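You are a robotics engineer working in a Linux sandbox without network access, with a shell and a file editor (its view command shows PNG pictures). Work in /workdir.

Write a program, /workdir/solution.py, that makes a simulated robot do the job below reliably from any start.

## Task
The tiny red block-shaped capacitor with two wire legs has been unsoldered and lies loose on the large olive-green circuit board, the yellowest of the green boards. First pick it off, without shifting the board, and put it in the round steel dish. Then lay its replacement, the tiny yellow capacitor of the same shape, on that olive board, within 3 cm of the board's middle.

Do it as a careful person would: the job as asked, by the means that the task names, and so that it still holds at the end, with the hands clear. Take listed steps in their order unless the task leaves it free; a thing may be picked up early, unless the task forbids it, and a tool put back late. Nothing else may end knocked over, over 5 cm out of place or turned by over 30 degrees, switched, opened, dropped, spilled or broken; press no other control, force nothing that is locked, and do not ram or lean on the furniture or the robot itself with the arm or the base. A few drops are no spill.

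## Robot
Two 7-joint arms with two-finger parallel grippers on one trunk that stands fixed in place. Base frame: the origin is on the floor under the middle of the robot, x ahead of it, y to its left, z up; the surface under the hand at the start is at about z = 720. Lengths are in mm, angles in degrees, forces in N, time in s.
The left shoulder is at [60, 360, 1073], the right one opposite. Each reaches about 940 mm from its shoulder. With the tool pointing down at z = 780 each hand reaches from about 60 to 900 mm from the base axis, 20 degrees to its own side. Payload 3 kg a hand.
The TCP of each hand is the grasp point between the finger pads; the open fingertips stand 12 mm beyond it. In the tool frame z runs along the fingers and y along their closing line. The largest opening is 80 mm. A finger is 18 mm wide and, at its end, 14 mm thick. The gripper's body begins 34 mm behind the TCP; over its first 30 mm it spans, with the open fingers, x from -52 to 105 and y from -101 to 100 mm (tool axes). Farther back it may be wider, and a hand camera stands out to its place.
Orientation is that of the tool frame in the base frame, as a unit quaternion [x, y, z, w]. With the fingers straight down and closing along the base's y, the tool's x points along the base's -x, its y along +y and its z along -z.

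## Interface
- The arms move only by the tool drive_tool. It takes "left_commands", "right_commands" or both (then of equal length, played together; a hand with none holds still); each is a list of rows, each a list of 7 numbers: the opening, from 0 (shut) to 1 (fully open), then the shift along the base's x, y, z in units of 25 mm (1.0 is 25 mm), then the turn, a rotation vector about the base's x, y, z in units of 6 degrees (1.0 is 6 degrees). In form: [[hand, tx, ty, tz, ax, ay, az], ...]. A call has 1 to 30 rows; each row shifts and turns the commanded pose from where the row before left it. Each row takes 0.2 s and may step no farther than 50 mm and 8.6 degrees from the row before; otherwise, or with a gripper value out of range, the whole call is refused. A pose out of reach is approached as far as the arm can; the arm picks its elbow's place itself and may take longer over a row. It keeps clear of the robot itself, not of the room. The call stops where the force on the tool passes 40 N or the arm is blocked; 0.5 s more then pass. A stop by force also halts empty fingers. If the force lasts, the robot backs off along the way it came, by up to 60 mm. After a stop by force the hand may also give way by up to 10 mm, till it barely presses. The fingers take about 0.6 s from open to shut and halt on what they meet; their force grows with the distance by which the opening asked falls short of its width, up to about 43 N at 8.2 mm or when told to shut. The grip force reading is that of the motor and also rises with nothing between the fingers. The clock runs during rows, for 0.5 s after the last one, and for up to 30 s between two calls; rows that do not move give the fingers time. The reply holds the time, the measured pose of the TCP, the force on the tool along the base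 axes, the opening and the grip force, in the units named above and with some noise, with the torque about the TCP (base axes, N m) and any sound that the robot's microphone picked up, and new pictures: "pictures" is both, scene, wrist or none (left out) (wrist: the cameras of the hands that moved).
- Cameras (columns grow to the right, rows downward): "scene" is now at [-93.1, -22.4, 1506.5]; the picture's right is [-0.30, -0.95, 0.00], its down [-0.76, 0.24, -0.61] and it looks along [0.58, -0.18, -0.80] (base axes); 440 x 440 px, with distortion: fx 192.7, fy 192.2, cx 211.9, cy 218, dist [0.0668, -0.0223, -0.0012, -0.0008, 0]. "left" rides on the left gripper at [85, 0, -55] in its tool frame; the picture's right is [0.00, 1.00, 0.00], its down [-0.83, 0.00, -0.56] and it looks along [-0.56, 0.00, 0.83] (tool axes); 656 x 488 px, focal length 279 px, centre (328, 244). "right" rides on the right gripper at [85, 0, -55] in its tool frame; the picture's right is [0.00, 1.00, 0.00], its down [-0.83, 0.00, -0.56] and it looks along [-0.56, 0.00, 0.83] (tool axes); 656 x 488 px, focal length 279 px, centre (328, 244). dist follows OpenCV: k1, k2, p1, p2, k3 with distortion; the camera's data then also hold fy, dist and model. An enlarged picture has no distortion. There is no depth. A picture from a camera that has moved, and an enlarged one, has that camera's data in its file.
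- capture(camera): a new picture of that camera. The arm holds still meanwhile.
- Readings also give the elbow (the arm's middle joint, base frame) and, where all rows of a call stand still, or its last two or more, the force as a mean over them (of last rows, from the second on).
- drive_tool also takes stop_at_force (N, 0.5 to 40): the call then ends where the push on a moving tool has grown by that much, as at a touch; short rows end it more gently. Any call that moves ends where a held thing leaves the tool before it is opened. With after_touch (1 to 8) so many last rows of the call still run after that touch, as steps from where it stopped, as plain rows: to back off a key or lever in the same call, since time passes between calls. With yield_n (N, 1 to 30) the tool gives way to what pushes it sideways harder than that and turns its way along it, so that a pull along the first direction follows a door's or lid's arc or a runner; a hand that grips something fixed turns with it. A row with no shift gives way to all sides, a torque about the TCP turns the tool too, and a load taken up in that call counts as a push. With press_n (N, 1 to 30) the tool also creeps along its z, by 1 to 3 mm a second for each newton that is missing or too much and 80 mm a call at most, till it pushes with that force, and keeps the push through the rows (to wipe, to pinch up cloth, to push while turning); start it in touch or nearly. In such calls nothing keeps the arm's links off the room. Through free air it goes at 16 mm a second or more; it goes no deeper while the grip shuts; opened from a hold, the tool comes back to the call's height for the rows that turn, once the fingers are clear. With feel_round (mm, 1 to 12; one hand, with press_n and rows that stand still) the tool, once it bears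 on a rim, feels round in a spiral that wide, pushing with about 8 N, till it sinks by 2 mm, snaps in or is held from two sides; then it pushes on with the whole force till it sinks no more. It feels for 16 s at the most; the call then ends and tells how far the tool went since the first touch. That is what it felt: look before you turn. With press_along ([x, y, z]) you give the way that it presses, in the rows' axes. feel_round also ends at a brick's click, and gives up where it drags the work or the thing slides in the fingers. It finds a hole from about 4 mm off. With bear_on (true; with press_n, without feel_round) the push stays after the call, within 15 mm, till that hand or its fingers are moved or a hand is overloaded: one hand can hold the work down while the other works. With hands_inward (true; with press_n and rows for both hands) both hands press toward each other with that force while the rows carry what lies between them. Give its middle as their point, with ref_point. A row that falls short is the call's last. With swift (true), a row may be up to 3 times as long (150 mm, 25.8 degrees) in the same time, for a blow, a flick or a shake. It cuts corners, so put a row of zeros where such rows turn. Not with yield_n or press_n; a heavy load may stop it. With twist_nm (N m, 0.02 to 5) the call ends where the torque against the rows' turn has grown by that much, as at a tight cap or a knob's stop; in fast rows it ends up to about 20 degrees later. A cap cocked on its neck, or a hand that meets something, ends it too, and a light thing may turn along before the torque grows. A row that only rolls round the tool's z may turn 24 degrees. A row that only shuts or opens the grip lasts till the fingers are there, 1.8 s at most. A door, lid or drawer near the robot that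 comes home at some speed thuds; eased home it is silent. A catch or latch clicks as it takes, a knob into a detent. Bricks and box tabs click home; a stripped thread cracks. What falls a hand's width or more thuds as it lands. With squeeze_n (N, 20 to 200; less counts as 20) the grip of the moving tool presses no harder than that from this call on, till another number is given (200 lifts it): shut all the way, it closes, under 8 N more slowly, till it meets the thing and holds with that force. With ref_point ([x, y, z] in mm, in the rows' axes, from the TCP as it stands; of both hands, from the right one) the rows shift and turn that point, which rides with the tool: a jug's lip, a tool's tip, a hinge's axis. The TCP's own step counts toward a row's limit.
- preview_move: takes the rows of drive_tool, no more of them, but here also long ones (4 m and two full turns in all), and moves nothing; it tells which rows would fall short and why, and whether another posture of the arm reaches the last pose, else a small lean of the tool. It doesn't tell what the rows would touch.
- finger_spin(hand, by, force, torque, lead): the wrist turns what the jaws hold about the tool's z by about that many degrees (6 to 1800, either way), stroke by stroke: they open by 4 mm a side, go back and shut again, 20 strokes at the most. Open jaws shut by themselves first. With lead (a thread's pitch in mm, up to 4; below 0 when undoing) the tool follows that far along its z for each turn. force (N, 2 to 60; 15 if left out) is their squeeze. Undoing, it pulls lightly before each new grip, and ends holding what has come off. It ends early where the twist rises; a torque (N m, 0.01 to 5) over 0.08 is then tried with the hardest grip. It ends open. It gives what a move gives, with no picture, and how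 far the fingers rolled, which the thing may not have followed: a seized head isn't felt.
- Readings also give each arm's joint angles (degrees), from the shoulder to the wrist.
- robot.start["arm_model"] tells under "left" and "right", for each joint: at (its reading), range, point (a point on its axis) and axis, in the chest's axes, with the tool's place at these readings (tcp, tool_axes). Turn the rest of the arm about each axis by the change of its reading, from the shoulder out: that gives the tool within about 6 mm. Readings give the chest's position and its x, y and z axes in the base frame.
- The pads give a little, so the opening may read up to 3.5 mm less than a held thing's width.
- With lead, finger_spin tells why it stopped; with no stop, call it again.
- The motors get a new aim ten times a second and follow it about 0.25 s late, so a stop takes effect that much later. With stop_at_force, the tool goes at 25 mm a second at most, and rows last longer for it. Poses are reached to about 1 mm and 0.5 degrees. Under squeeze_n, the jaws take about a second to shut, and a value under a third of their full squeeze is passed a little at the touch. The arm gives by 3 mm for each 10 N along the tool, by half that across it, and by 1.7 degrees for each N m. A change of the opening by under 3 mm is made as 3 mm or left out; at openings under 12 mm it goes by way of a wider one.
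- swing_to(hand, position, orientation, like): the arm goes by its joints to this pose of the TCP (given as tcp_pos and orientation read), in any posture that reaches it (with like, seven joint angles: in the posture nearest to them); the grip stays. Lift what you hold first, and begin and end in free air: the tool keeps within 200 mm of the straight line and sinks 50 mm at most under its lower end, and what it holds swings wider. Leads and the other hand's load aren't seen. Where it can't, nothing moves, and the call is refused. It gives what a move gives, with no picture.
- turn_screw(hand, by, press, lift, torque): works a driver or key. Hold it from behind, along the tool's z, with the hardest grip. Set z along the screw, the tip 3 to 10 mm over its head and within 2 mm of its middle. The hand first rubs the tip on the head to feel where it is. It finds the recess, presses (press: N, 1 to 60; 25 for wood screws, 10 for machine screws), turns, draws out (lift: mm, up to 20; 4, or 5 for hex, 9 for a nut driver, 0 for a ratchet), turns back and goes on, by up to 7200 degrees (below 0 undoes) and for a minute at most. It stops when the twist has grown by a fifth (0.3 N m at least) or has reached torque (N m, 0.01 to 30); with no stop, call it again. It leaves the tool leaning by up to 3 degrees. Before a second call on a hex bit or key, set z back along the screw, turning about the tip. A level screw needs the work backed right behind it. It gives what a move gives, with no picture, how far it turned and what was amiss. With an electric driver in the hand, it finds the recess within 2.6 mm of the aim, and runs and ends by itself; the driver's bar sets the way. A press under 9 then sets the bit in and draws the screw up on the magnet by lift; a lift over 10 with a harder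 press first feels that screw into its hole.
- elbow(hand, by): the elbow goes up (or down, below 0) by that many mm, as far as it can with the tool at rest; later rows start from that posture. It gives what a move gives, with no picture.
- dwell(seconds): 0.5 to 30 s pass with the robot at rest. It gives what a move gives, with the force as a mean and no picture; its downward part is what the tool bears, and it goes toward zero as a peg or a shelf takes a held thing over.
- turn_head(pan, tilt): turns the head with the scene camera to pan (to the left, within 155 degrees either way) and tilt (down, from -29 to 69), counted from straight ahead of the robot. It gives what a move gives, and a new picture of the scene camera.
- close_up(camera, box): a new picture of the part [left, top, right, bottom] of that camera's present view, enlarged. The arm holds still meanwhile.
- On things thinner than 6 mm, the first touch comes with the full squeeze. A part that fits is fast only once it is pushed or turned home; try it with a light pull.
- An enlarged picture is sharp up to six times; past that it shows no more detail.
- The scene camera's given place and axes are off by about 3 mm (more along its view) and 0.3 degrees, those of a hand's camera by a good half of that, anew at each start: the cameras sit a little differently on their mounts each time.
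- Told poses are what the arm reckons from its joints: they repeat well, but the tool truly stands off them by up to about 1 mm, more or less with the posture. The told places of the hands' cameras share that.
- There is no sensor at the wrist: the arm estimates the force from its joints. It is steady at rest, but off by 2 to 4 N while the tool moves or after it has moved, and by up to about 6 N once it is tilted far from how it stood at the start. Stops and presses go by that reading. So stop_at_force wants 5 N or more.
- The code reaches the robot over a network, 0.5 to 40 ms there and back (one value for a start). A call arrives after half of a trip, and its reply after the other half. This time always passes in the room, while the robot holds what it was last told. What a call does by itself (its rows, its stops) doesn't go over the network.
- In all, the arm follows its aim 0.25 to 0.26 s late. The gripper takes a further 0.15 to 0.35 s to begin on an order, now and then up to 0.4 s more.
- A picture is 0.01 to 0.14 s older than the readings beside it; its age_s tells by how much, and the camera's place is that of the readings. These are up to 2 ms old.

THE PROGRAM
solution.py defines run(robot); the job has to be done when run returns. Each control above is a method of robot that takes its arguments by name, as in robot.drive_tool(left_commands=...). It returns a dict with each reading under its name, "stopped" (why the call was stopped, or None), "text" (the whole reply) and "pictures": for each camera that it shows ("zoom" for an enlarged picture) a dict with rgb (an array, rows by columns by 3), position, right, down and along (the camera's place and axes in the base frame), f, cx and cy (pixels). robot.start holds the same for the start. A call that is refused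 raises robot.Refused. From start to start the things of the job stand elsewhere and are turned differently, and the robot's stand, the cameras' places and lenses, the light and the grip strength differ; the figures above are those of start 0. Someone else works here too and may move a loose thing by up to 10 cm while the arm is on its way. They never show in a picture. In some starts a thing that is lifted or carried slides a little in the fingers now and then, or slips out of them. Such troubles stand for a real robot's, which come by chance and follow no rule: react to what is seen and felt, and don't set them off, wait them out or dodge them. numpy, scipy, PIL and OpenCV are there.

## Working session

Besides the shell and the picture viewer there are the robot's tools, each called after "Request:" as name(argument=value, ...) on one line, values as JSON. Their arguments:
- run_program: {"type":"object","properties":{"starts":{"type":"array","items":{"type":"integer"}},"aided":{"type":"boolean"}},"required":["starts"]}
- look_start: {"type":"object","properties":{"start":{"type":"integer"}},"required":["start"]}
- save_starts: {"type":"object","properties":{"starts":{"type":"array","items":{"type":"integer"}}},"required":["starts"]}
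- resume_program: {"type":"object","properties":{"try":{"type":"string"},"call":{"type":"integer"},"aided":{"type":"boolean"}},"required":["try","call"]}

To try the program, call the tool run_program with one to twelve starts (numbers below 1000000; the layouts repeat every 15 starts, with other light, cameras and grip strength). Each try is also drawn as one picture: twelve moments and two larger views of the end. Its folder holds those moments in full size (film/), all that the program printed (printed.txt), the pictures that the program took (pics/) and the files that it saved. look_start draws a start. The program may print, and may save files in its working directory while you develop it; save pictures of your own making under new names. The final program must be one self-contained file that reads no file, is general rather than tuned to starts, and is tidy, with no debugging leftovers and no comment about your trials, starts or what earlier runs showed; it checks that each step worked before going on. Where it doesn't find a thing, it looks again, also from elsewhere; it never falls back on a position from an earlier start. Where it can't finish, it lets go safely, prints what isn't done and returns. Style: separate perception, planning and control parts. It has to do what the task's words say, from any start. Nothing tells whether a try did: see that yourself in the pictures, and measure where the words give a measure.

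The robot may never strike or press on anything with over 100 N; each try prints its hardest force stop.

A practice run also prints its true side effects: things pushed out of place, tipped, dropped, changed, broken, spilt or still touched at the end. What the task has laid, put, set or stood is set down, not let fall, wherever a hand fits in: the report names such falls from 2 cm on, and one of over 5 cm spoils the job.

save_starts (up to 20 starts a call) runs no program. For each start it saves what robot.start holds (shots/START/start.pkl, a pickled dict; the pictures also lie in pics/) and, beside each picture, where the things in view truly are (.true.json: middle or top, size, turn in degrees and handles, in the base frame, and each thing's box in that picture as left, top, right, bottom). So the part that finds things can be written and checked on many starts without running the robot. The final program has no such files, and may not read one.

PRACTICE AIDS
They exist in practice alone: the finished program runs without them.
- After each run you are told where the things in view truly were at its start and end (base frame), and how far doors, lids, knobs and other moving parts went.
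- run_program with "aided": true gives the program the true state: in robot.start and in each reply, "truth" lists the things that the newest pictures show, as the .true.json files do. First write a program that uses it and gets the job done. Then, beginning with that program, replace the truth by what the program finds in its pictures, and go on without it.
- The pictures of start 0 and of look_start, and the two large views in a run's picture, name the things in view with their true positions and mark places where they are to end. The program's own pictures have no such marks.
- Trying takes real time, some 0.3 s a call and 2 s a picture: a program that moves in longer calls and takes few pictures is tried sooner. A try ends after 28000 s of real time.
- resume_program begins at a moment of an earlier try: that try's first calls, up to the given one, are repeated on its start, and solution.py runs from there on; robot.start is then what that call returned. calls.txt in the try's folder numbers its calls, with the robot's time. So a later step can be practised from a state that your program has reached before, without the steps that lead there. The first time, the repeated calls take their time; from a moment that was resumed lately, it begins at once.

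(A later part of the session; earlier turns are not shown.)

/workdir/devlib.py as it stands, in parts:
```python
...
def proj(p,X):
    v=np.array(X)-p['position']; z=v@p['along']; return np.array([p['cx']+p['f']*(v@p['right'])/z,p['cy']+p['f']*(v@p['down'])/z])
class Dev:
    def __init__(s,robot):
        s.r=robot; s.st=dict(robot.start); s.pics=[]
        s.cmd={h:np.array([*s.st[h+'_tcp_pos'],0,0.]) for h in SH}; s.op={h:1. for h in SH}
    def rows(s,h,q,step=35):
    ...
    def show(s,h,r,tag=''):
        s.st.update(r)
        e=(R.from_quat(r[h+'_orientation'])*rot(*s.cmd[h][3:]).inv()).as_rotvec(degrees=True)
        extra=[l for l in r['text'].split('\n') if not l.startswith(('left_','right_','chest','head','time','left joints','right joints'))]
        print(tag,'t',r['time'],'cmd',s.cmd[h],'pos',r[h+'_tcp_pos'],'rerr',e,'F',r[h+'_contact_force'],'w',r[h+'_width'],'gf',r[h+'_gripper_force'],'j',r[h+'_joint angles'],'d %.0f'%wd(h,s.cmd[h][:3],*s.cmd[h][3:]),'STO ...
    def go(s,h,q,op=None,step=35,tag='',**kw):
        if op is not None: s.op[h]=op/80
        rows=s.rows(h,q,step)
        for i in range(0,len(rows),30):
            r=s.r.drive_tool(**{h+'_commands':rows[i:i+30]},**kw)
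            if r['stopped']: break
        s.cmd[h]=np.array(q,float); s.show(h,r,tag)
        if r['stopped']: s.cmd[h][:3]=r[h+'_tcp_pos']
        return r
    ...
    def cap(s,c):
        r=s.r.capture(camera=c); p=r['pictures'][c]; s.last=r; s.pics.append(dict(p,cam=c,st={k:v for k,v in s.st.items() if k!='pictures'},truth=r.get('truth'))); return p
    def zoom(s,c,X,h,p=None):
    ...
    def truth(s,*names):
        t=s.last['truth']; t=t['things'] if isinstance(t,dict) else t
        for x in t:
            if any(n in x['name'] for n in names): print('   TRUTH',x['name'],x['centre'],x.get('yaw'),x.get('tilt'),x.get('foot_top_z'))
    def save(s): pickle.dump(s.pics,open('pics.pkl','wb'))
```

View /workdir/my/a.png

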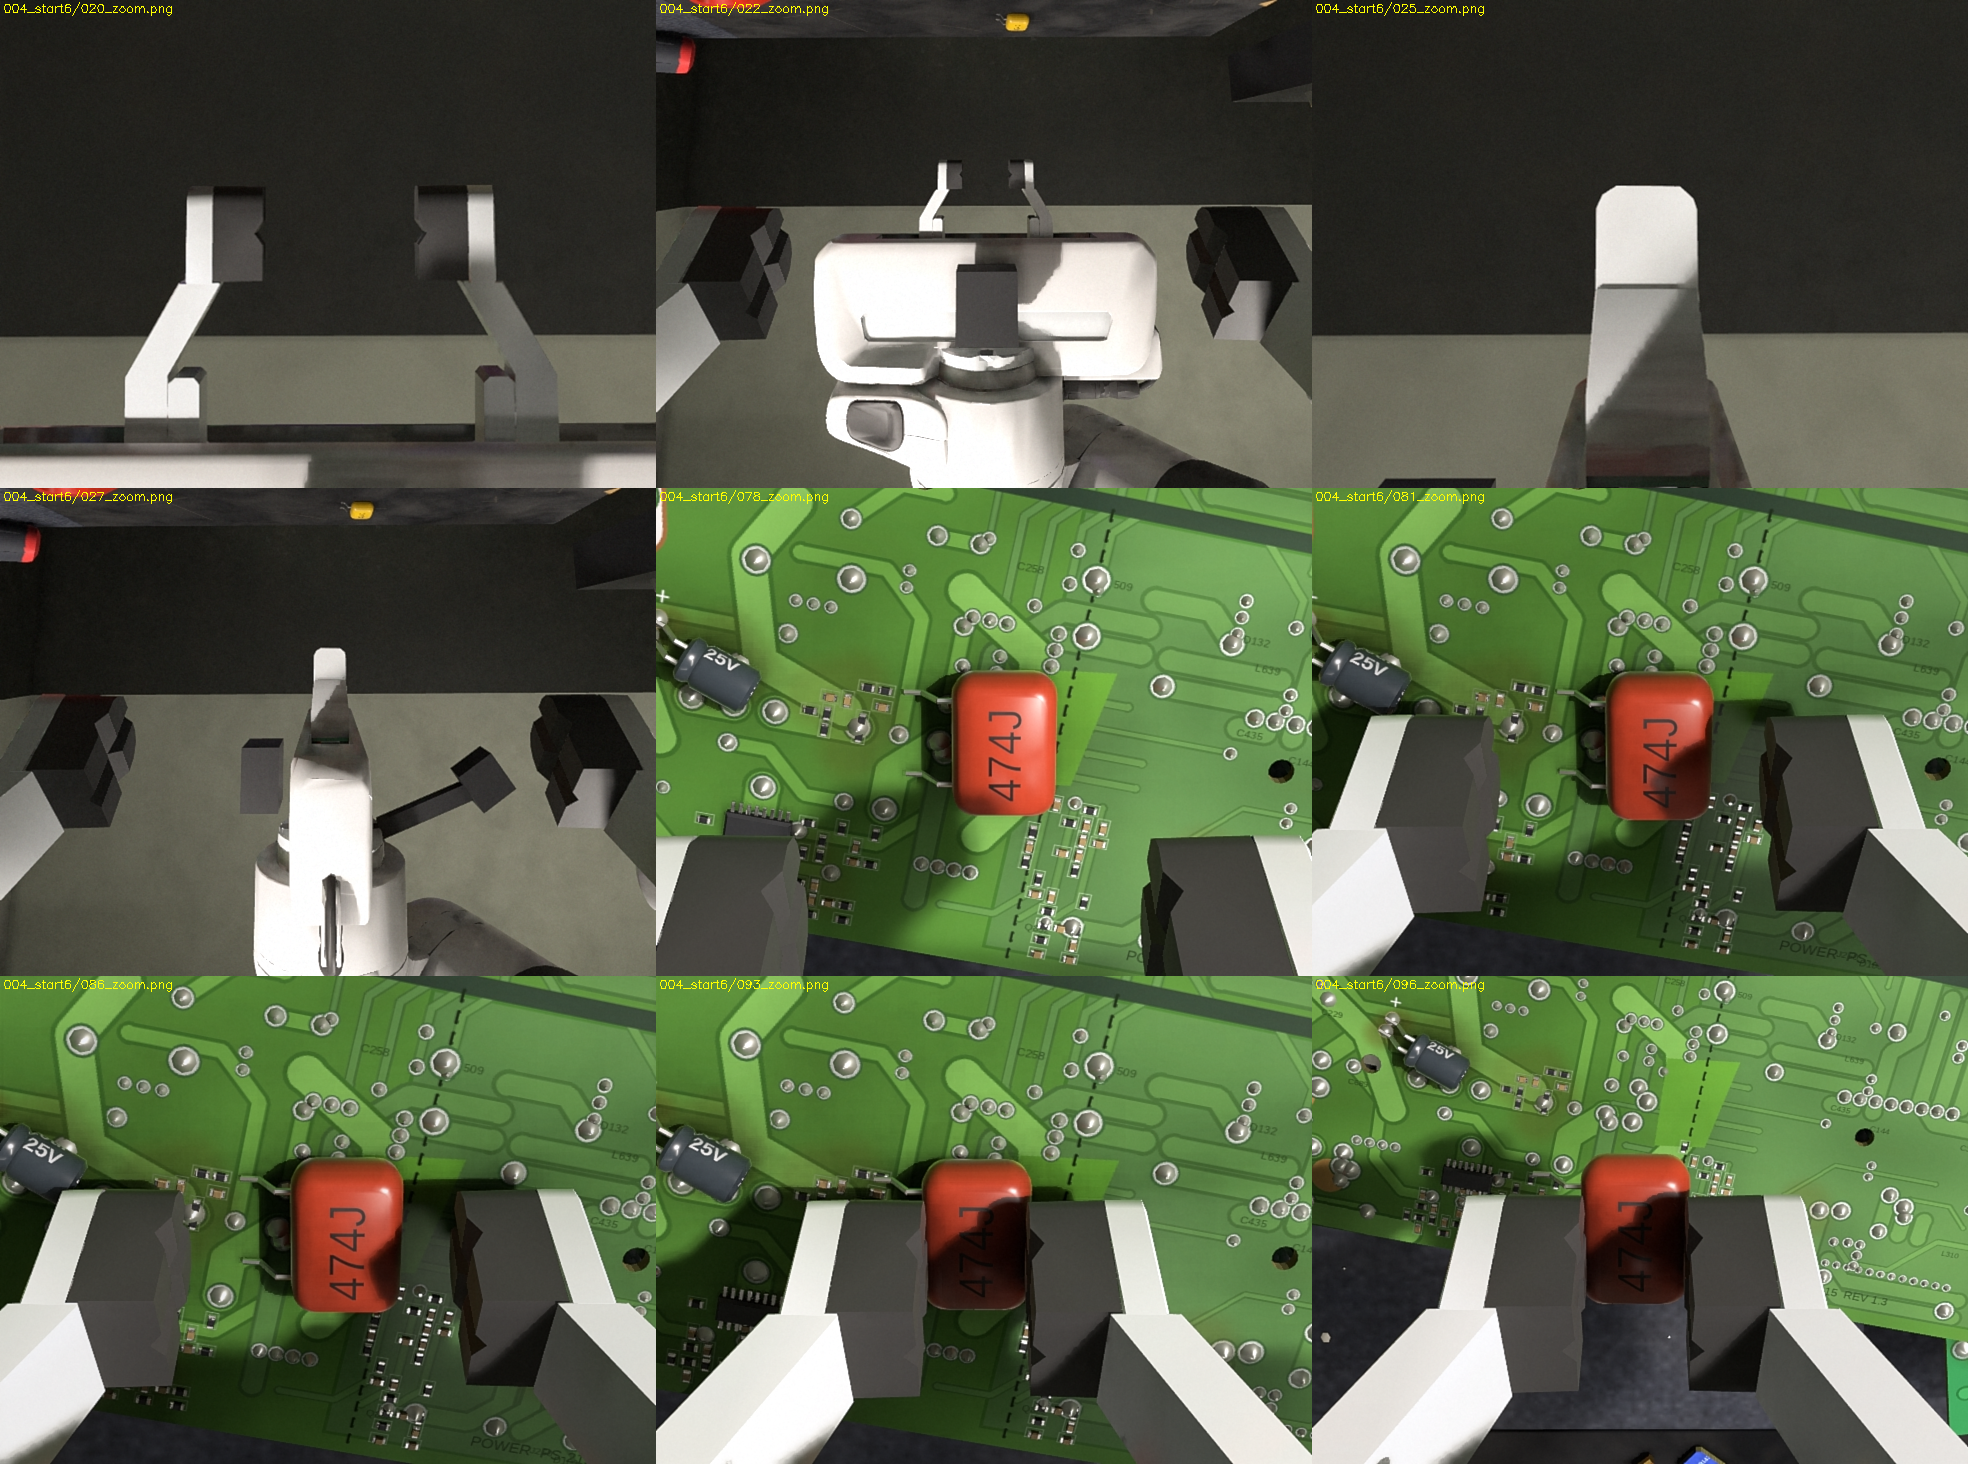

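```bash
cd /workdir; cat > solution.py <<'E'
import numpy as np, pickle
from dataclasses import dataclass, replace
from scipy.spatial.transform import Rotation
np.set_printoptions(precision=1,suppress=True,linewidth=200)
SIDE={'left':1,'right':-1}
UP=np.array([0,0,1.])
@dataclass
class Pose:
    point: np.ndarray
    yaw: float=0.
    lean: float=0.
    @property
    def rotation(s): return Rotation.from_euler('ZY',[s.yaw,180+s.lean],degrees=True)
    def shifted(s,t): return replace(s,point=s.point+s.rotation.apply(t))
    def at_height(s,z): return replace(s,point=np.array([*s.point[:2],z]))
def shoulder(h): return np.array([60,360.*SIDE[h],1073])
def bearing(h,p):
    v=p-shoulder(h); return np.degrees(np.arctan2(v[1],v[0]))
def stretch(h,pose):
    z=pose.rotation.apply(UP); v=pose.point-207*z-shoulder(h); a=v@z; return np.hypot(np.sqrt(v@v-a*a)-88,a)
def strain(h,pose):
    roll=SIDE[h]*(pose.yaw-bearing(h,pose.point))
    ds=[stretch(h,p) for p in (pose,pose.shifted([0,0,-120]))]
    if not -190<=roll<=100 or max(ds)>717 or min(ds)<225: return np.inf
    return pose.lean+0.03*abs(roll)+0.6*max(0,max(ds)-700)+0.3*max(0,260-min(ds))
def grip_pose(c,floor,yaw,lean):
    s,co=np.sin(np.radians(lean)),np.cos(np.radians(lean))
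    return Pose(np.array(c,float),yaw,lean).shifted([9*s,0,-9.5]).at_height(floor+1.5+12*co+9*s)
def best(h,c,floor,yaws,maxlean):
    o=[(strain(h,p)+e,p) for y,e in yaws for l in range(0,maxlean+1,3) for p in [grip_pose(c,floor,y,l)]]
    return min(o,key=lambda t:t[0])
def proj(p,X):
    v=np.array(X)-p['position']; z=v@p['along']; return np.array([p['cx']+p['f']*(v@p['right'])/z,p['cy']+p['f']*(v@p['down'])/z])
class Bot:
    def __init__(s,r): s.r=r; s.st=dict(r.start); s.op={'left':80,'right':80}; s.pics=[]; s.T={}; s.note(r.start)
    def note(s,r):
        t=r.get('truth') or []
        for x in (t['things'] if isinstance(t,dict) else t):
            o=s.T.get(x['name'])
            if o and (np.linalg.norm(np.subtract(o['centre'],x['centre']))>0.5 or o.get('yaw')!=x.get('yaw')): print('     MOVED',s.st['time'],x['name'],o['centre'],x['centre'],x.get('yaw'),x.get('tilt'))
            s.T[x['name']]=x
    def pose(s,h):
        p=np.array(s.st[h+'_tcp_pos']); m=Rotation.from_quat(s.st[h+'_orientation']).as_matrix()
        yaw=np.degrees(np.arctan2(-m[0,1],m[1,1])); near=bearing(h,p)+SIDE[h]*s.st[h+'_joint angles'][6]
        return Pose(p,near+(yaw-near+180)%360-180,np.degrees(np.arcsin(m[2,0])))
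    def move(s,h,goal,step=35,tag='',**kw):
        a=s.pose(h); n=int(np.ceil(max(np.linalg.norm(goal.point-a.point)/step,np.hypot(goal.yaw-a.yaw,goal.lean-a.lean)/7.5,1)))
        rows=[]; last=Rotation.from_quat(s.st[h+'_orientation'])
        for t in np.arange(1,n+1)/n:
            r=Pose(0,a.yaw+t*(goal.yaw-a.yaw),a.lean+t*(goal.lean-a.lean)).rotation
            rows.append([s.op[h]/80,*((goal.point-a.point)/n/25),*((r*last.inv()).as_rotvec(degrees=True)/6)]); last=r
        rows.append([s.op[h]/80]+[0]*6)
        s.drive(h,rows,**kw); b=s.pose(h)
        print(tag,s.st['time'],h,goal.point,'%.0f %.0f'%(goal.yaw,goal.lean),'err',b.point-goal.point,'%.1f %.1f'%(b.yaw-goal.yaw,b.lean-goal.lean),'w',s.st[h+'_width'],'F',s.st[h+'_contact_force'],'j',s.st[h+'_joint angles'],'d %.0f'%stretch(h,goal))
    def drive(s,h,rows,**kw):
        for i in range(0,len(rows),30):
            r=s.r.drive_tool(**{h+'_commands':rows[i:i+30]},**kw); s.st.update(r)
            extra=[l for l in r['text'].split('\n') if not l.startswith(('left_','right_','chest','head','time','left joints','right joints'))]
            if extra: print('  !!',r['stopped'] is not None,extra)
            if r['stopped']: break
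    def grip(s,h,w,**kw):
        s.op[h]=w; s.drive(h,[[w/80]+[0]*6]*2,**kw); print('grip',s.st['time'],w,s.st[h+'_width'],s.st[h+'_gripper_force'])
    def keep(s,r,key,tag):
        s.note(r); p=r['pictures'][key]; s.pics.append(dict(p,tag=tag,st={k:v for k,v in s.st.items() if k not in('pictures','truth')},T=dict(s.T))); return p
    def cap(s,c,tag): return s.keep(s.r.capture(camera=c),c,(c,tag))
    def zoom(s,c,X,rad,tag,p=None):
        if p is None:
            q=s.pose(c); r=q.rotation; p=dict(position=q.point+r.apply([85,0,-55]),right=r.apply([0,1,0]),down=r.apply([-.827,0,-.562]),along=r.apply([-.562,0,.827]),f=278.6,cx=328,cy=244); size=np.array([656,488])
        else: size=np.array([440,440])
        h=min(rad*p['f']/((X-p['position'])@p['along']),size[1]/2); u=np.clip(proj(p,X),h,size-h)
        return s.keep(s.r.close_up(camera=c,box=[int(v) for v in (*(u-h),*(u+h))]),'zoom',(c,tag))
    def travel(s,h,goal,tag=''):
        a=s.pose(h); z=830
        if a.point[2]<z-5: s.move(h,a.at_height(z))
        s.move(h,goal.at_height(max(z,goal.point[2])),tag=tag)
        if goal.point[2]<z: s.move(h,goal)
    def park(s,h): s.travel(h,Pose(np.array([420,560.*SIDE[h],1020])),'park')
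def run(robot):
    b=Bot(robot)
    for h in SIDE: b.keep(robot.start,h,(h,'start'))
    for h in SIDE: b.zoom(h,b.pose(h).point,45,'fingers')
    for h in SIDE: b.park(h)
    def survey(tag):
        sc=b.keep(robot.turn_head(pan=-8,tilt=52),'scene',('scene',tag))
        for X in ([390,110,720],[390,-290,720],[760,110,720],[760,-290,720]): b.zoom('scene',np.array(X),240,tag+'tile',sc)
        return sc
    sc=survey('first')
    def body(n):
        t=b.T[n]; y=np.radians(t['yaw']); return np.array(t['centre'])+4*np.array([np.cos(y),np.sin(y),0]),t['yaw'],t['foot_top_z'][0]+(.5 if t['centre'][2]>750 else 0)
    def grips(y): return [(y+180*k,0) for k in range(-2,3)]+[(y+90+180*k,15) for k in range(-3,3)]
    free=[(y,0) for y in range(-270,271,15)]
    def target(n):
        if 'dish' in n:
            c=np.array(b.T[n]['centre']); v=c-b.T['blackened glass fuse']['centre'] if 'blackened glass fuse' in b.T else np.array([1,0,0.]); v[2]=0
            return c+25*v/np.linalg.norm(v),734,15
        return np.array(b.T[n]['centre'])-[5,0,0],755.5,33
    try:
      for n,dest in (('red film capacitor','steel parts dish'),('new yellow film capacitor','olive power supply board')):
        for attempt in range(4):
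            c,y,fl=body(n); t,tf,ml=target(dest)
            costs={h:best(h,c,fl,grips(y),33)[0]+best(h,t,tf,free,ml)[0] for h in SIDE}; h=min(costs,key=costs.get); print(n,costs)
            g=best(h,c,fl,grips(y),33)[1]
            b.op[h]=32
            b.travel(h,g.shifted([0,0,-140]),'far'); b.cap(h,'capfar')
            if np.linalg.norm(body(n)[0]-c)>3: b.park(h); continue
            side=min((g.shifted([0,k,-55]) for k in (-45,45)),key=lambda p:abs(stretch(h,p)-480))
            b.move(h,side); b.zoom(h,c,30,'capA')
            b.move(h,g.shifted([0,0,-40])); b.zoom(h,c,30,'capB'); b.cap(h,'capBfull')
            if np.linalg.norm(body(n)[0]-c)>3: b.park(h); continue
            b.move(h,g.shifted([0,0,-10])); b.move(h,g,step=2,stop_at_force=5,tag='down'); b.zoom(h,c,30,'atgrip')
            b.grip(h,0,squeeze_n=30); b.move(h,g.shifted([0,0,-50]),step=15,tag='lift'); b.zoom(h,b.pose(h).shifted([0,0,10]).point,30,'held')
            if b.st[h+'_width']>5:
                p=best(h,t,tf,free,ml)[1]
                b.travel(h,p.shifted([0,0,-140]),'carry'); b.cap(h,'destfar')
                t,tf,ml=target(dest); p=best(h,t,tf,free,ml)[1]
            if b.st[h+'_width']>5:
                side=min((p.shifted([0,k,-60]) for k in (-45,45)),key=lambda p:abs(stretch(h,p)-480))
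                b.move(h,side); b.cap(h,'destA'); b.move(h,p.shifted([0,0,-50])); b.cap(h,'destB'); b.zoom(h,b.pose(h).shifted([0,0,10]).point,30,'held')
                t,tf,ml=target(dest); p=best(h,t,tf,free,ml)[1]; b.move(h,p.shifted([0,0,-50]))
            if b.st[h+'_width']<5:
                b.cap(h,'lost'); b.park(h); survey('lost'); continue
            b.move(h,p.shifted([0,0,-10])); b.move(h,p,step=2,stop_at_force=5,tag='set'); b.grip(h,b.st[h+'_width']+8)
            b.move(h,p.shifted([0,0,-50]),step=15); b.zoom(h,t,40,'laid'); b.move(h,p.shifted([0,0,-140])); b.cap(h,'laidfar'); b.park(h); break
      survey('last')
    finally: pickle.dump(b.pics,open('pics.pkl','wb'))
E
```

```text
(no output)
```

Request:
run_program(starts=[1,2,6,7], aided=true)

```text
start 1: the program ran to its end; ended at 78 s after 74 calls; force stops 0; side effects: none; picture: runs/005_start1/film.png
truly, at the start (base frame, mm): red film capacitor middle [763.0, -5.0, 759.0], turned -90.0 degrees; steel parts dish middle [388.0, -332.0, 741.0], turned -39.0 degrees; new yellow film capacitor middle [394.0, 182.0, 724.0], turned -138.0 degrees; olive power supply board middle [803.0, -9.0, 738.0], turned -101.0 degrees; cut-off white plug middle [606.0, -255.0, 727.0], turned -118.0 degrees; blackened glass fuse middle [402.0, -331.0, 737.0], turned -9.0 degrees; black remote control middle [578.0, -375.0, 729.0], turned -8.0 degrees; black iron plug middle [684.0, -386.0, 743.0], turned -90.0 degrees; red strip switch middle [677.0, -428.0, 751.0], turned to -12.0 degrees (shut -12.0, open 12.0); small clear cup middle [738.0, -257.0, 730.0], turned -48.0 degrees; slate capacitor middle [704.0, -97.0, 744.0], turned 132.0 degrees; long brown button board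 middle [774.0, -311.0, 726.0], turned -87.0 degrees; cream wire offcut middle [608.0, -15.0, 733.0]; red handle housing middle [568.0, -3.0, 730.0], turned -89.0 degrees; amplifier board middle [811.0, -374.0, 767.0], turned -99.0 degrees; tiny blue sensor board middle [635.0, -26.0, 724.0], turned -40.0 degrees
truly, at the end (base frame, mm): red film capacitor middle [360.0, -329.0, 738.0], turned -60.0 degrees; steel parts dish middle [388.0, -332.0, 741.0], turned -39.0 degrees; new yellow film capacitor middle [797.0, -10.0, 759.0], turned 16.0 degrees; olive power supply board middle [803.0, -9.0, 738.0], turned -101.0 degrees; blackened glass fuse middle [408.0, -328.0, 737.0], turned -9.0 degrees; small flux brush middle [556.0, -731.0, 724.0], turned -88.0 degrees; flux tin lid middle [610.0, -730.0, 739.0], turned -90.0 degrees; black remote control middle [578.0, -375.0, 729.0], turned -8.0 degrees; tin of flux paste middle [610.0, -730.0, 730.0], turned -90.0 degrees; red strip switch middle [677.0, -428.0, 751.0], turned to -12.0 degrees (shut -12.0, open 12.0); black iron plug middle [684.0, -386.0, 743.0], turned -90.0 degrees
truly, parts that move: red strip switch turns from -12 (shut) to 12 (open) degrees: -12 at the start, -12 to -12 on the way, -12 at the end
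, 0.7, 2.4] j [40.8, 42.5, 17.9, 106.3, -21.7, 34.2, 29.9] d 553
 49.6 right [391.  179.3 743.5] 42 0 err [-0.1 -0.   0.1] -0.1 0.1 w 32.1 F [1.6, 1.7, 2.2] j [42.1, 46.3, 16.4, 104.4, -22.6, 32.7, 31.0] d 558
down 51.6 right [391.  179.3 733.5] 42 0 err [ 0.3 -0.   0.5] -0.1 0.5 w 32.1 F [1.0, 0.1, 1.3] j [42.0, 47.7, 16.3, 103.6, -22.5, 32.3, 30.7] d 561
grip 52.9 0 19.5 21.7
lift 54.4 right [391.  179.3 783.5] 42 0 err [ 0.1 -0.6 -0.3] -0.1 -0.3 w 19.5 F [3.2, 1.2, -1.3] j [40.6, 41.2, 18.1, 106.8, -21.0, 34.9, 30.0] d 551
     MOVED 54.4 new yellow film capacitor [394.0, 182.0, 724.0] [393.0, 181.0, 773.0] -138.0 1
 55.6 right [391.1 178.7 830. ] 42 -0 err [-0.5 -0.1 -0.2] 0.0 0.0 w 19.5 F [3.0, 0.8, -0.3] j [39.1, 35.7, 20.2, 108.3, -18.7, 38.9, 28.6] d 545
carry 60.5 right [769.7 -16.6 907.5] 195 12 err [1.9 0.2 0.7] -0.3 0.1 w 19.5 F [1.3, 1.7, 0.9] j [1.3, 55.5, 37.9, 71.0, -40.4, 53.8, -150.2] d 660
     MOVED 60.5 new yellow film capacitor [393.0, 181.0, 773.0] [771.0, -17.0, 898.0] 15.0 12
 61.9 right [797.5 -55.7 829.3] 195 12 err [-0.6  0.  -0.8] 0.3 -0.2 w 19.5 F [1.1, 0.5, 1.3] j [0.5, 63.8, 34.6, 66.9, -42.0, 48.6, -153.9] d 672
     MOVED 61.9 new yellow film capacitor [771.0, -17.0, 898.0] [796.0, -56.0, 818.0] 15.0 12
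 63.0 right [787.8 -11.7 819.5] 195 12 err [-0.4  0.2  0.3] 0.1 0.0 w 19.5 F [2.4, -0.8, 1.0] j [5.8, 66.6, 33.7, 62.1, -42.3, 49.9, -151.4] d 682
     MOVED 63.0 new yellow film capacitor [796.0, -56.0, 818.0] [787.0, -12.0, 810.0] 15.0 12
 64.2 right [787.8 -11.7 819.5] 195 12 err [ 0.8 -0.2 -0.1] 0.1 0.0 w 19.5 F [2.4, 0.7, 1.0] j [5.9, 66.8, 33.6, 61.7, -42.3, 50.0, -151.6] d 682
 65.3 right [795.9  -9.6 780.4] 195 12 err [-0.8  0.4 -0.4] -0.3 0.0 w 19.5 F [1.7, 1.5, 1.0] j [8.4, 73.1, 32.2, 54.9, -42.3, 49.5, -152.5] d 695
set 67.0 right [797.9  -9.  770.6] 195 12 err [0.7 0.  0.8] 0.1 -0.1 w 19.5 F [2.2, -0.2, 3.1] j [9.2, 75.2, 32.1, 51.9, -42.0, 50.0, -154.0] d 699
grip 68.3 27.5 27.3 0.0
 69.9 right [787.8 -11.7 819.5] 195 12 err [-0.4 -0.6 -0.4] 0.1 -0.1 w 27.3 F [3.3, 0.4, 1.6] j [4.9, 67.2, 35.3, 62.0, -44.0, 50.5, -151.0] d 682
     MOVED 69.9 new yellow film capacitor [787.0, -12.0, 810.0] [797.0, -10.0, 759.0] 16.0 0
 71.2 right [769.7 -16.6 907.5] 195 12 err [-0.   0.4 -0. ] -0.2 0.3 w 27.3 F [2.6, 0.3, 0.8] j [0.9, 55.3, 38.3, 71.8, -41.5, 53.5, -149.4] d 660
park 77.3 right [ 420. -560. 1020.] 0 0 err [-1.4  1.1  1.4] -0.1 -0.5 w 27.3 F [2.7, 2.6, 0.3] j [-42.9, -21.0, 13.6, 148.1, 6.4, 52.2, -33.9] d 359

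start 2: the program ran to its end; ended at 71 s after 74 calls; force stops 0; side effects: none; picture: runs/005_start2/film.png
truly, at the start (base frame, mm): red film capacitor middle [713.0, 45.0, 759.0], turned -90.0 degrees; steel parts dish middle [336.0, 1.0, 741.0], turned 147.0 degrees; new yellow film capacitor middle [288.0, 180.0, 724.0], turned -18.0 degrees; olive power supply board middle [753.0, 41.0, 738.0], turned -101.0 degrees; cut-off white plug middle [556.0, -205.0, 727.0], turned -118.0 degrees; small clear cup middle [688.0, -207.0, 730.0], turned -48.0 degrees; black iron plug middle [634.0, -336.0, 743.0], turned -90.0 degrees; slate capacitor middle [654.0, -47.0, 744.0], turned 132.0 degrees; black remote control middle [528.0, -325.0, 729.0], turned -8.0 degrees; red strip switch middle [627.0, -378.0, 751.0], turned to -12.0 degrees (shut -12.0, open 12.0); amplifier board middle [761.0, -324.0, 767.0], turned -99.0 degrees; red speaker wire middle [724.0, -253.0, 723.0]; fat black capacitor middle [723.0, -73.0, 747.0], turned 87.0 degrees; long brown button board middle [724.0, -261.0, 726.0], turned -87.0 degrees; black cable offcut middle [749.0, -215.0, 728.0]; bent shield plate middle [759.0, -231.0, 731.0], turned -90.0 degrees
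truly, at the end (base frame, mm): steel parts dish middle [336.0, 1.0, 741.0], turned 147.0 degrees; new yellow film capacitor middle [745.0, 43.0, 759.0], turned -30.0 degrees; olive power supply board middle [753.0, 41.0, 738.0], turned -101.0 degrees; small flux brush middle [506.0, -681.0, 724.0], turned -88.0 degrees; flux tin lid middle [560.0, -680.0, 739.0], turned -90.0 degrees; tin of flux paste middle [560.0, -680.0, 730.0], turned -90.0 degrees; red strip switch middle [627.0, -378.0, 751.0], turned to -12.0 degrees (shut -12.0, open 12.0); black remote control middle [528.0, -325.0, 729.0], turned -8.0 degrees; block battery middle [600.0, -790.0, 744.0], turned -80.0 degrees; black iron plug middle [634.0, -336.0, 743.0], turned -90.0 degrees; blue solder sucker middle [525.0, -834.0, 730.0], turned -90.0 degrees; soldering iron rest middle [730.0, -600.0, 753.0], turned -90.0 degrees; reel of solder wire middle [686.0, -738.0, 737.0], turned -90.0 degrees; solder sucker release button middle [525.0, -892.0, 743.0], slid to -0.0 (shut 0.0, open 3.0)
truly, parts that move: red strip switch turns from -12 (shut) to 12 (open) degrees: -12 at the start, -12 to -12 on the way, -12 at the end; solder sucker release button slides from 0 (shut) to 3 (open) mm: -0 at the start, -0 to -0 on the way, -0 at the end
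8 176.8 774.3] -18 9 err [-0.  -0.2  0. ] -0.1 0.0 w 31.5 F [-0.4, -1.1, 0.8] j [20.9, 10.4, 14.6, 166.2, 1.5, 12.2, 15.9] d 257
 45.4 left [293.4 178.3 744.6] -18 9 err [ 0.1  0.6 -0. ] 0.1 -0.1 w 31.5 F [2.1, -0.1, 1.2] j [26.7, 17.7, 8.1, 165.0, -3.1, 6.1, 19.7] d 264
down 47.1 left [291.9 178.7 734.8] -18 9 err [ 0.5 -0.1  0. ] 0.0 -0.2 w 31.5 F [1.2, 1.5, 0.5] j [26.6, 20.3, 7.9, 164.5, -3.1, 3.9, 19.3] d 267
grip 48.5 0 19.4 26.9
lift 50.0 left [299.3 176.3 784.1] -18 9 err [-0.3 -0.1 -0. ] -0.1 0.2 w 19.4 F [1.1, 0.8, 0.0] j [19.4, 8.0, 16.5, 166.4, 2.8, 14.6, 15.1] d 256
     MOVED 50.0 new yellow film capacitor [288.0, 180.0, 724.0] [295.0, 177.0, 773.0] -18.0 0
 51.1 left [299.  176.2 830. ] -18 9 err [-0.1  0.1 -0.5] 0.0 0.0 w 19.4 F [2.3, 0.1, 2.3] j [18.7, -4.1, 19.8, 167.8, 11.2, 25.0, 9.7] d 247
carry 54.7 left [748.  41. 909.] -30 0 err [ 0.8 -0.4 -0.1] 0.1 0.1 w 19.4 F [0.2, 0.0, 0.1] j [17.4, 49.5, 11.5, 68.2, -9.9, 63.3, -0.5] d 672
     MOVED 54.7 new yellow film capacitor [295.0, 177.0, 773.0] [746.0, 42.0, 897.0] -30.0 9
 56.2 left [725.5   2.  829. ] -30 0 err [-0.5 -1.   1. ] 0.2 0.0 w 19.4 F [0.5, -0.1, 1.3] j [20.9, 55.3, 10.9, 70.1, -10.9, 55.7, 3.6] d 669
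     MOVED 56.2 new yellow film capacitor [746.0, 42.0, 897.0] [723.0, 2.0, 819.0] -30.0 9
 57.4 left [748.  41. 819.] -30 0 err [ 0.2  0.7 -0.6] -0.4 -0.3 w 19.4 F [-0.5, 0.7, 2.4] j [17.8, 56.8, 10.4, 69.1, -10.9, 54.7, -0.5] d 672
     MOVED 57.4 new yellow film capacitor [723.0, 2.0, 819.0] [746.0, 43.0, 807.0] -30.0 9
 58.4 left [748.  41. 819.] -30 0 err [ 0.1 -0.4  0. ] 0.1 0.2 w 19.4 F [0.0, 1.0, -0.2] j [18.0, 57.1, 10.5, 68.2, -10.7, 55.7, -0.2] d 672
 59.5 left [748.  41. 779.] -30 0 err [-0.4 -0.2 -0.4] -0.0 0.3 w 19.4 F [-0.9, 1.6, 1.9] j [18.3, 61.3, 9.9, 66.7, -11.0, 53.0, -0.1] d 676
set 61.2 left [748.  41. 769.] -30 0 err [ 0.5 -0.1  3.1] -0.0 -0.4 w 19.4 F [1.4, 0.3, 4.6] j [18.2, 62.0, 9.9, 66.7, -11.0, 51.9, -0.3] d 677
grip 62.5 27.4 27.4 0.1
 64.0 left [748.  41. 819.] -30 0 err [-0.2  0.8  0.3] -0.0 0.2 w 27.4 F [0.5, 1.6, 1.3] j [18.0, 56.9, 10.2, 68.5, -10.6, 55.6, -0.3] d 672
     MOVED 64.0 new yellow film capacitor [746.0, 43.0, 807.0] [745.0, 43.0, 759.0] -30.0 0
 65.3 left [748.  41. 909.] -30 0 err [ 0.3 -0.6  0.4] -0.0 0.1 w 27.4 F [0.7, 0.6, 1.1] j [17.4, 49.3, 11.3, 68.5, -9.2, 63.1, -0.9] d 672
park 69.7 left [ 420.  560. 1020.] 0 0 err [ 0.5  0.4 -1.3] 0.1 -0.2 w 27.4 F [-1.3, 2.0, 1.8] j [-19.3, -19.9, -9.8, 147.8, -4.0, 51.8, -25.9] d 359

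start 6: the program ran to its end; ended at 111 s after 130 calls; force stops 0; side effects: dish was pushed out of place; film cap was dropped, not set down; red film capacitor was let fall 12 cm into its place; picture: runs/005_start6/film.png
truly, at the start (base frame, mm): red film capacitor middle [813.0, -5.0, 759.0], turned -90.0 degrees; steel parts dish middle [425.0, -387.0, 741.0], turned 43.0 degrees; olive power supply board middle [853.0, -9.0, 738.0], turned -101.0 degrees; red handle housing middle [618.0, -3.0, 730.0], turned -89.0 degrees; cream wire offcut middle [658.0, -15.0, 733.0]; long screwdriver middle [901.0, 75.0, 730.0], turned -35.0 degrees; small grey capacitor middle [825.0, 35.0, 759.0], turned -121.0 degrees; tiny blue sensor board middle [685.0, -26.0, 724.0], turned -40.0 degrees; blackened glass fuse middle [426.0, -373.0, 737.0], turned 73.0 degrees; black remote control middle [628.0, -375.0, 729.0], turned -8.0 degrees; slate capacitor middle [754.0, -97.0, 744.0], turned 132.0 degrees; cut-off white plug middle [656.0, -255.0, 727.0], turned -118.0 degrees; black iron plug middle [734.0, -385.0, 743.0], turned -90.0 degrees; red strip switch middle [727.0, -427.0, 751.0], turned to -12.0 degrees (shut -12.0, open 12.0); small black capacitor middle [860.0, -69.0, 759.0], turned 134.0 degrees; blue disc capacitor middle [915.0, 19.0, 758.0], turned 74.0 degrees
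truly, at the end (base frame, mm): red film capacitor middle [446.0, -365.0, 738.0], turned -51.0 degrees; steel parts dish middle [483.0, -332.0, 741.0], turned 48.0 degrees; new yellow film capacitor middle [848.0, -7.0, 759.0], turned 22.0 degrees; olive power supply board middle [853.0, -9.0, 738.0], turned -101.0 degrees; blackened glass fuse middle [438.0, -347.0, 737.0], turned 147.0 degrees; small flux brush middle [606.0, -730.0, 724.0], turned -88.0 degrees; black remote control middle [628.0, -375.0, 729.0], turned -8.0 degrees; flux tin lid middle [660.0, -730.0, 739.0], turned -90.0 degrees; tin of flux paste middle [660.0, -730.0, 730.0], turned -90.0 degrees; red strip switch middle [727.0, -427.0, 751.0], turned to -12.0 degrees (shut -12.0, open 12.0); black iron plug middle [734.0, -385.0, 743.0], turned -90.0 degrees
truly, parts that move: red strip switch turns from -12 (shut) to 12 (open) degrees: -12 at the start, -12 to -12 on the way, -12 at the end
4.4] d 573
down 83.0 right [477.  135.1 733.5] -1 0 err [-0.   0.  -0.5] -0.3 0.3 w 32.0 F [0.5, 0.5, 1.1] j [34.2, 49.5, 16.0, 100.1, -21.8, 33.6, 64.4] d 575
grip 84.3 0 19.5 29.8
lift 85.8 right [477.  135.1 783.5] -1 0 err [-0.  -0.3  0.4] 0.3 -0.2 w 19.5 F [-0.5, -0.2, -0.2] j [33.1, 43.0, 17.6, 103.1, -20.3, 36.8, 63.3] d 565
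     MOVED 85.8 new yellow film capacitor [481.0, 135.0, 724.0] [481.0, 135.0, 775.0] 179.0 1
 87.0 right [477.  134.8 830. ] -1 -0 err [ 0.4 -0.2  0.1] 0.0 0.0 w 19.5 F [-0.1, -0.9, -1.5] j [31.8, 37.6, 19.3, 104.5, -18.2, 40.7, 62.0] d 560
carry 93.3 right [779.6 -27.3 893.1] 195 30 err [ 0.6 -0.5 -0.8] -0.3 0.2 w 19.1 F [-2.1, 0.0, 0.1] j [-4.1, 53.0, 36.3, 84.3, -62.9, 29.9, -131.4] d 616
     MOVED 93.3 new yellow film capacitor [481.0, 135.0, 775.0] [782.0, -27.0, 881.0] 15.0 30
 94.7 right [829.8 -60.5 823.9] 195 30 err [-1.   0.7 -0.3] 0.2 -0.2 w 19.1 F [-1.1, -2.0, -1.3] j [-2.8, 66.0, 34.0, 70.5, -61.8, 28.5, -139.9] d 657
     MOVED 94.7 new yellow film capacitor [782.0, -27.0, 881.0] [830.0, -60.0, 812.0] 15.0 30
 95.8 right [823.  -15.7 815.2] 195 30 err [0.3 0.2 0.3] 0.2 0.2 w 19.1 F [-0.6, -1.9, -1.1] j [2.7, 69.0, 33.0, 65.1, -61.8, 30.2, -137.9] d 670
     MOVED 95.8 new yellow film capacitor [830.0, -60.0, 812.0] [825.0, -15.0, 804.0] 15.0 30
 96.8 right [823.  -15.7 815.2] 195 30 err [ 0.2 -0.9 -0.1] -0.2 0.2 w 19.1 F [-0.4, -1.2, -1.0] j [2.7, 68.8, 32.8, 65.3, -61.9, 30.3, -137.3] d 670
 97.9 right [842.3 -10.5 780.6] 195 30 err [-0.   0.7 -0.2] -0.1 -0.2 w 19.1 F [-0.4, 0.2, -0.9] j [6.6, 78.5, 33.4, 51.5, -59.2, 32.5, -143.6] d 696
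  !! True ["stopped in row 5 (right hand): the force on the tool changed by as much as was asked; the commanded pose now lies on the row's line, as far along as the tool got"]
set 99.4 right [847.2  -9.2 771.9] 195 30 err [-1.4 -0.5  3.2] 0.2 -0.2 w 19.1 F [-0.1, 0.3, -0.1] j [7.3, 80.5, 33.8, 48.5, -58.4, 33.0, -145.6] d 703
grip 100.7 27.1 27.3 0.1
 102.2 right [823.  -15.7 815.2] 195 30 err [-0.  -0.  -0.1] 0.1 0.0 w 27.3 F [0.6, -1.1, -0.8] j [3.0, 68.6, 32.3, 65.3, -61.0, 30.1, -138.0] d 670
     MOVED 102.2 new yellow film capacitor [825.0, -15.0, 804.0] [848.0, -7.0, 759.0] 22.0 0
 103.6 right [779.6 -27.3 893.1] 195 30 err [-0.1 -0.2 -0.8] 0.0 -0.1 w 27.3 F [0.6, 0.5, -1.1] j [-2.9, 52.2, 34.5, 84.6, -60.6, 29.1, -132.8] d 616
park 109.7 right [ 420. -560. 1020.] 0 0 err [0.1 1.1 0.3] 0.1 -0.1 w 27.3 F [0.4, 0.6, 0.9] j [-38.7, -20.2, 9.7, 147.8, 4.4, 52.2, -32.4] d 359

start 7: the program ran to its end; ended at 75 s after 74 calls; force stops 0; side effects: none; picture: runs/005_start7/film.png
truly, at the start (base frame, mm): red film capacitor middle [763.0, 95.0, 759.0], turned -90.0 degrees; steel parts dish middle [370.0, -221.0, 741.0], turned 16.0 degrees; new yellow film capacitor middle [478.0, 155.0, 724.0], turned -29.0 degrees; olive power supply board middle [803.0, 91.0, 738.0], turned -101.0 degrees; blackened glass fuse middle [377.0, -209.0, 737.0], turned 46.0 degrees; cut-off white plug middle [606.0, -155.0, 727.0], turned -118.0 degrees; black remote control middle [578.0, -275.0, 729.0], turned -8.0 degrees; red handle housing middle [568.0, 97.0, 730.0], turned -89.0 degrees; black iron plug middle [684.0, -286.0, 743.0], turned -90.0 degrees; cream wire offcut middle [608.0, 85.0, 733.0]; red strip switch middle [677.0, -328.0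, 751.0], turned to -12.0 degrees (shut -12.0, open 12.0); tiny blue sensor board middle [635.0, 74.0, 724.0], turned -40.0 degrees; small clear cup middle [738.0, -157.0, 730.0], turned -48.0 degrees; slate capacitor middle [704.0, 3.0, 744.0], turned 132.0 degrees; long screwdriver middle [851.0, 174.0, 730.0], turned -35.0 degrees; long brown button board middle [774.0, -211.0, 726.0], turned -87.0 degrees
truly, at the end (base frame, mm): red film capacitor middle [355.0, -239.0, 738.0], turned -60.0 degrees; steel parts dish middle [370.0, -221.0, 741.0], turned 16.0 degrees; new yellow film capacitor middle [794.0, 92.0, 759.0], turned -15.0 degrees; olive power supply board middle [803.0, 91.0, 738.0], turned -101.0 degrees; small flux brush middle [556.0, -631.0, 724.0], turned -88.0 degrees; flux tin lid middle [610.0, -630.0, 739.0], turned -90.0 degrees; tin of flux paste middle [610.0, -630.0, 730.0], turned -90.0 degrees; block battery middle [650.0, -740.0, 744.0], turned -80.0 degrees; blue solder sucker middle [575.0, -784.0, 730.0], turned -90.0 degrees; solder sucker release button middle [575.0, -842.0, 743.0], slid to -0.0 (shut 0.0, open 3.0); black remote control middle [578.0, -275.0, 729.0], turned -8.0 degrees; red strip switch middle [677.0, -328.0, 751.0], turned to -12.0 degrees (shut -12.0, open 12.0)
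truly, parts that move: red strip switch turns from -12 (shut) to 12 (open) degrees: -12 at the start, -12 to -12 on the way, -12 at the end; solder sucker release button slides from 0 (shut) to 3 (open) mm: -0 at the start, -0 to -0 on the way, -0 at the end
53.1 773.5] -29 0 err [ 0.2 -0.2 -0.3] 0.2 -0.3 w 32.2 F [1.3, 0.2, 0.6] j [37.0, 24.0, -8.5, 141.1, 13.4, 15.3, -12.5] d 393
 49.3 left [481.5 153.1 743.5] -29 0 err [0.6 0.3 0.1] -0.3 0.3 w 32.2 F [0.1, 0.5, 3.8] j [35.5, 29.1, -6.7, 139.2, 14.2, 12.5, -13.6] d 401
down 51.3 left [481.5 153.1 733.5] -29 0 err [-0.4 -0.3 -0.2] 0.2 0.1 w 32.2 F [1.0, -0.6, 2.9] j [34.0, 30.8, -5.2, 138.7, 15.3, 11.1, -14.2] d 404
grip 52.7 0 19.6 26.4
lift 54.2 left [481.5 153.1 783.5] -29 0 err [ 0.2 -0.1  0.1] 0.2 0.2 w 19.6 F [0.0, 2.3, 0.1] j [37.9, 22.3, -9.7, 141.4, 11.8, 17.1, -11.2] d 390
     MOVED 54.2 new yellow film capacitor [478.0, 155.0, 724.0] [478.0, 155.0, 774.0] -29.0 1
 55.5 left [481.7 153.  830. ] -29 0 err [-0.9  0.5  0. ] 0.0 0.2 w 19.6 F [2.7, 1.9, 0.1] j [40.0, 14.5, -12.6, 143.0, 7.8, 23.4, -8.3] d 384
carry 58.2 left [798.  91. 909.] -15 0 err [ 0.2  0.2 -0.4] -0.4 -0.0 w 19.6 F [-0.6, 1.1, 2.0] j [27.0, 57.6, -13.3, 54.1, 12.1, 69.5, 0.1] d 699
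     MOVED 58.2 new yellow film capacitor [478.0, 155.0, 774.0] [794.0, 92.0, 900.0] -15.0 0
 59.8 left [809.6 134.5 829. ] -15 0 err [ 0.1 -0.4 -0.1] -0.1 -0.1 w 19.6 F [-0.3, -1.0, 1.4] j [23.7, 62.9, -12.4, 56.2, 12.7, 62.0, -3.1] d 696
     MOVED 59.8 new yellow film capacitor [794.0, 92.0, 900.0] [806.0, 135.0, 820.0] -15.0 0
 61.0 left [798.  91. 819.] -15 0 err [-0.4  0.1  0.8] 0.1 -0.1 w 19.6 F [0.3, 1.1, 1.0] j [26.7, 64.6, -12.1, 54.4, 12.0, 62.0, 0.8] d 699
     MOVED 61.0 new yellow film capacitor [806.0, 135.0, 820.0] [793.0, 92.0, 810.0] -15.0 1
 62.1 left [798.  91. 819.] -15 0 err [ 0.4  0.2 -0.3] 0.1 -0.1 w 19.6 F [0.9, 0.9, -1.4] j [26.3, 64.9, -11.8, 54.0, 12.3, 62.0, 0.5] d 699
 63.3 left [798.  91. 779.] -15 0 err [-0.1 -0.4 -0.3] 0.1 0.2 w 19.6 F [-0.3, 0.1, 1.1] j [25.8, 70.0, -11.3, 50.3, 12.1, 60.9, 1.0] d 703
set 65.0 left [798.  91. 769.] -15 0 err [-0.5  0.   0.6] 0.1 0.2 w 19.6 F [1.4, 0.7, 0.6] j [25.7, 71.1, -11.2, 49.6, 12.1, 60.5, 1.0] d 704
grip 66.2 27.6 27.6 0.1
 67.7 left [798.  91. 819.] -15 0 err [0.3 0.5 0.2] 0.1 0.0 w 27.6 F [-0.6, 2.9, -0.7] j [26.1, 65.0, -11.4, 53.7, 11.5, 62.3, 0.9] d 699
     MOVED 67.7 new yellow film capacitor [793.0, 92.0, 810.0] [794.0, 92.0, 759.0] -15.0 0
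 69.1 left [798.  91. 909.] -15 0 err [ 0.  -0.5  0. ] 0.1 -0.0 w 27.6 F [0.0, 1.1, 1.3] j [27.4, 57.5, -13.9, 54.2, 12.9, 69.4, 0.3] d 699
park 73.5 left [ 420.  560. 1020.] 0 0 err [0.2 0.  0.3] -0.5 0.1 w 27.6 F [2.4, 0.5, 1.4] j [9.6, -24.8, -37.9, 147.0, -18.1, 54.6, -15.3] d 359
```

```bash
cd /workdir; sed -n '1,60p' runs/005_start6/printed.txt | sed -e 's/ j \[[^]]*\]//' -e 's/ err \[[^]]*\] [-0-9.]* [-0-9.]*//' -e 's/ F \[[^]]*\]//' | cut -c1-150; grep -h '!!' runs/005_start[127]/printed.txt | cut -c1-120; grep -h -E "^set|fuse" runs/005_start1/printed.txt | cut -c1-150
```

```text
park 3.6 left [ 420.  560. 1020.] 0 0 w 80.0 d 359
park 5.9 right [ 420. -560. 1020.] 0 0 w 80.0 d 359
red film capacitor {'left': np.float64(inf), 'right': np.float64(38.08341259240521)}
far 12.9 right [769.4  -9.  904.3] 180 18 w 31.6 d 650
 14.3 right [795.7 -54.  823.5] 180 18 w 31.6 d 658
 15.6 right [800.3  -9.  809.2] 180 18 w 31.6 d 683
 16.7 right [809.6  -9.  780.7] 180 18 w 31.6 d 696
down 18.6 right [812.7  -9.  771.2] 180 18 w 31.6 d 700
grip 19.9 0 13.3 30.2
lift 21.4 right [797.3  -9.  818.7] 180 18 w 13.3 d 680
     MOVED 21.4 red film capacitor [813.0, -5.0, 759.0] [796.0, -5.0, 807.0] -90.0 0
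 22.4 right [796.7  -8.9 830. ] 180 18 w 13.3 d 678
  !! True ['stopped in row 26 (right hand): the held thing left the tool; the commanded pose is now the measured one']
carry 27.9 right [ 423.2 -411.9  887.5] -15 0 w 0.0 d 280
     MOVED 27.9 red film capacitor [796.0, -5.0, 807.0] [391.0, -410.0, 750.0] -56.0 123
     MOVED 27.9 red film capacitor [391.0, -410.0, 750.0] [389.0, -407.0, 747.0] -56.0 115
park 30.1 right [ 420. -560. 1020.] 0 0 w 0.0 d 359
     MOVED 30.1 red film capacitor [389.0, -407.0, 747.0] [383.0, -415.0, 738.0] -48.0 180
red film capacitor {'left': np.float64(inf), 'right': np.float64(5.359078999454346)}
far 33.4 right [ 390.6 -423.4  887.8] -48 3 w 32.0 d 259
 34.7 right [ 421.1 -390.   802.9] -48 3 w 32.0 d 289
 35.9 right [ 387.1 -419.5  787.9] -48 3 w 32.0 d 264
 36.8 right [ 386.  -418.4  757.9] -48 3 w 32.8 d 273
  !! True ["stopped in row 4 (right hand): the force on the tool changed by as much as was asked; the commanded pose now lies on the row's line, as fa
down 38.1 right [ 385.7 -418.   748. ] -48 3 w 32.0 d 276
     MOVED 38.1 red film capacitor [383.0, -415.0, 738.0] [388.0, -413.0, 732.0] -56.0 152
     MOVED 38.1 steel parts dish [425.0, -387.0, 741.0] [423.0, -388.0, 758.0] 42.0 28
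     MOVED 38.1 blackened glass fuse [426.0, -373.0, 737.0] [381.0, -394.0, 736.0] 140.0 28
grip 39.5 0 0.0 22.9
lift 40.8 right [ 387.4 -419.9  797.9] -48 3 w 0.0 d 262
     MOVED 40.8 red film capacitor [388.0, -413.0, 732.0] [405.0, -396.0, 738.0] -57.0 180
     MOVED 40.8 steel parts dish [423.0, -388.0, 758.0] [445.0, -366.0, 741.0] 43.0 0
     MOVED 40.8 blackened glass fuse [381.0, -394.0, 736.0] [399.0, -377.0, 737.0] 142.0 0
 41.7 right [ 387.  -419.5  830. ] -48 3 w 0.0 d 255
park 43.8 right [ 420. -560. 1020.] 0 0 w 0.0 d 359
red film capacitor {'left': np.float64(49.22105962142682), 'right': np.float64(1.51676371103248)}
far 47.3 right [ 407.2 -399.4  887.5] -57 0 w 32.0 d 262
 48.7 right [ 444.9 -374.8  802.5] -57 0 w 32.0 d 304
 49.8 right [ 407.2 -399.4  787.5] -57 0 w 32.0 d 273
 50.8 right [ 407.2 -399.4  757.5] -57 0 w 32.8 d 283
  !! True ["stopped in row 3 (right hand): the force on the tool changed by as much as was asked; the commanded pose now lies on the row's line, as fa
down 51.9 right [ 407.2 -399.4  747.5] -57 0 w 32.0 d 287
     MOVED 51.9 red film capacitor [405.0, -396.0, 738.0] [407.0, -395.0, 732.0] -56.0 154
     MOVED 51.9 steel parts dish [445.0, -366.0, 741.0] [443.0, -368.0, 757.0] 44.0 26
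     MOVED 51.9 blackened glass fuse [399.0, -377.0, 737.0] [401.0, -376.0, 734.0] 140.0 26
grip 53.2 0 0.0 23.0
lift 54.5 right [ 407.2 -399.4  797.5] -57 0 w 0.0 d 270
     MOVED 54.5 red film capacitor [407.0, -395.0, 732.0] [426.0, -381.0, 738.0] -54.0 180
     MOVED 54.5 steel parts dish [443.0, -368.0, 757.0] [465.0, -350.0, 741.0] 45.0 0
     MOVED 54.5 blackened glass fuse [401.0, -376.0, 734.0] [420.0, -362.0, 737.0] 144.0 0
 55.5 right [ 407.  -398.3  830. ] -57 -0 w 0.0 d 263
park 57.8 right [ 420. -560. 1020.] 0 0 w 0.0 d 359
red film capacitor {'left': np.float64(44.181222022473705), 'right': np.float64(1.5728878871001226)}
far 61.3 right [ 428.4 -384.2  887.5] -54 0 w 32.0 d 282
 62.6 right [ 464.8 -357.8  802.5] -54 0 w 32.0 d 323
 63.7 right [ 428.4 -384.2  787.5] -54 0 w 32.0 d 292
 64.7 right [ 428.4 -384.2  757.5] -54 0 w 32.8 d 301
  !! True ["stopped in row 3 (right hand): the force on the tool changed by as much as was asked; the commanded pose now lies on the row's line, as fa
down 65.9 right [ 428.4 -384.2  747.5] -54 0 w 32.4 d 305
     MOVED 65.9 red film capacitor [426.0, -381.0, 738.0] [428.0, -380.0, 732.0] -52.0 155
  !! True ["stopped in row 6 (left hand): the force on the tool changed by as much as was asked; the commanded pose now 
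  !! True ["stopped in row 6 (left hand): the force on the tool changed by as much as was asked; the commanded pose now 
set 31.1 left [ 363.1 -333.8  747.5] -60 0 err [ 0.5 -1.   5.6] -0.1 0.1 w 19.5 F [1.4, -0.8, -0.2] j [62.5, 64.1, 6.0, 65.0, -6.7, 51.3, 9.1] d 679
     MOVED 33.7 blackened glass fuse [402.0, -331.0, 737.0] [408.0, -328.0, 737.0] -9.0 0
set 67.0 right [797.9  -9.  770.6] 195 12 err [0.7 0.  0.8] 0.1 -0.1 w 19.5 F [2.2, -0.2, 3.1] j [9.2, 75.2, 32.1, 51.9, -42.0, 50.0, -154.0] d 699
```

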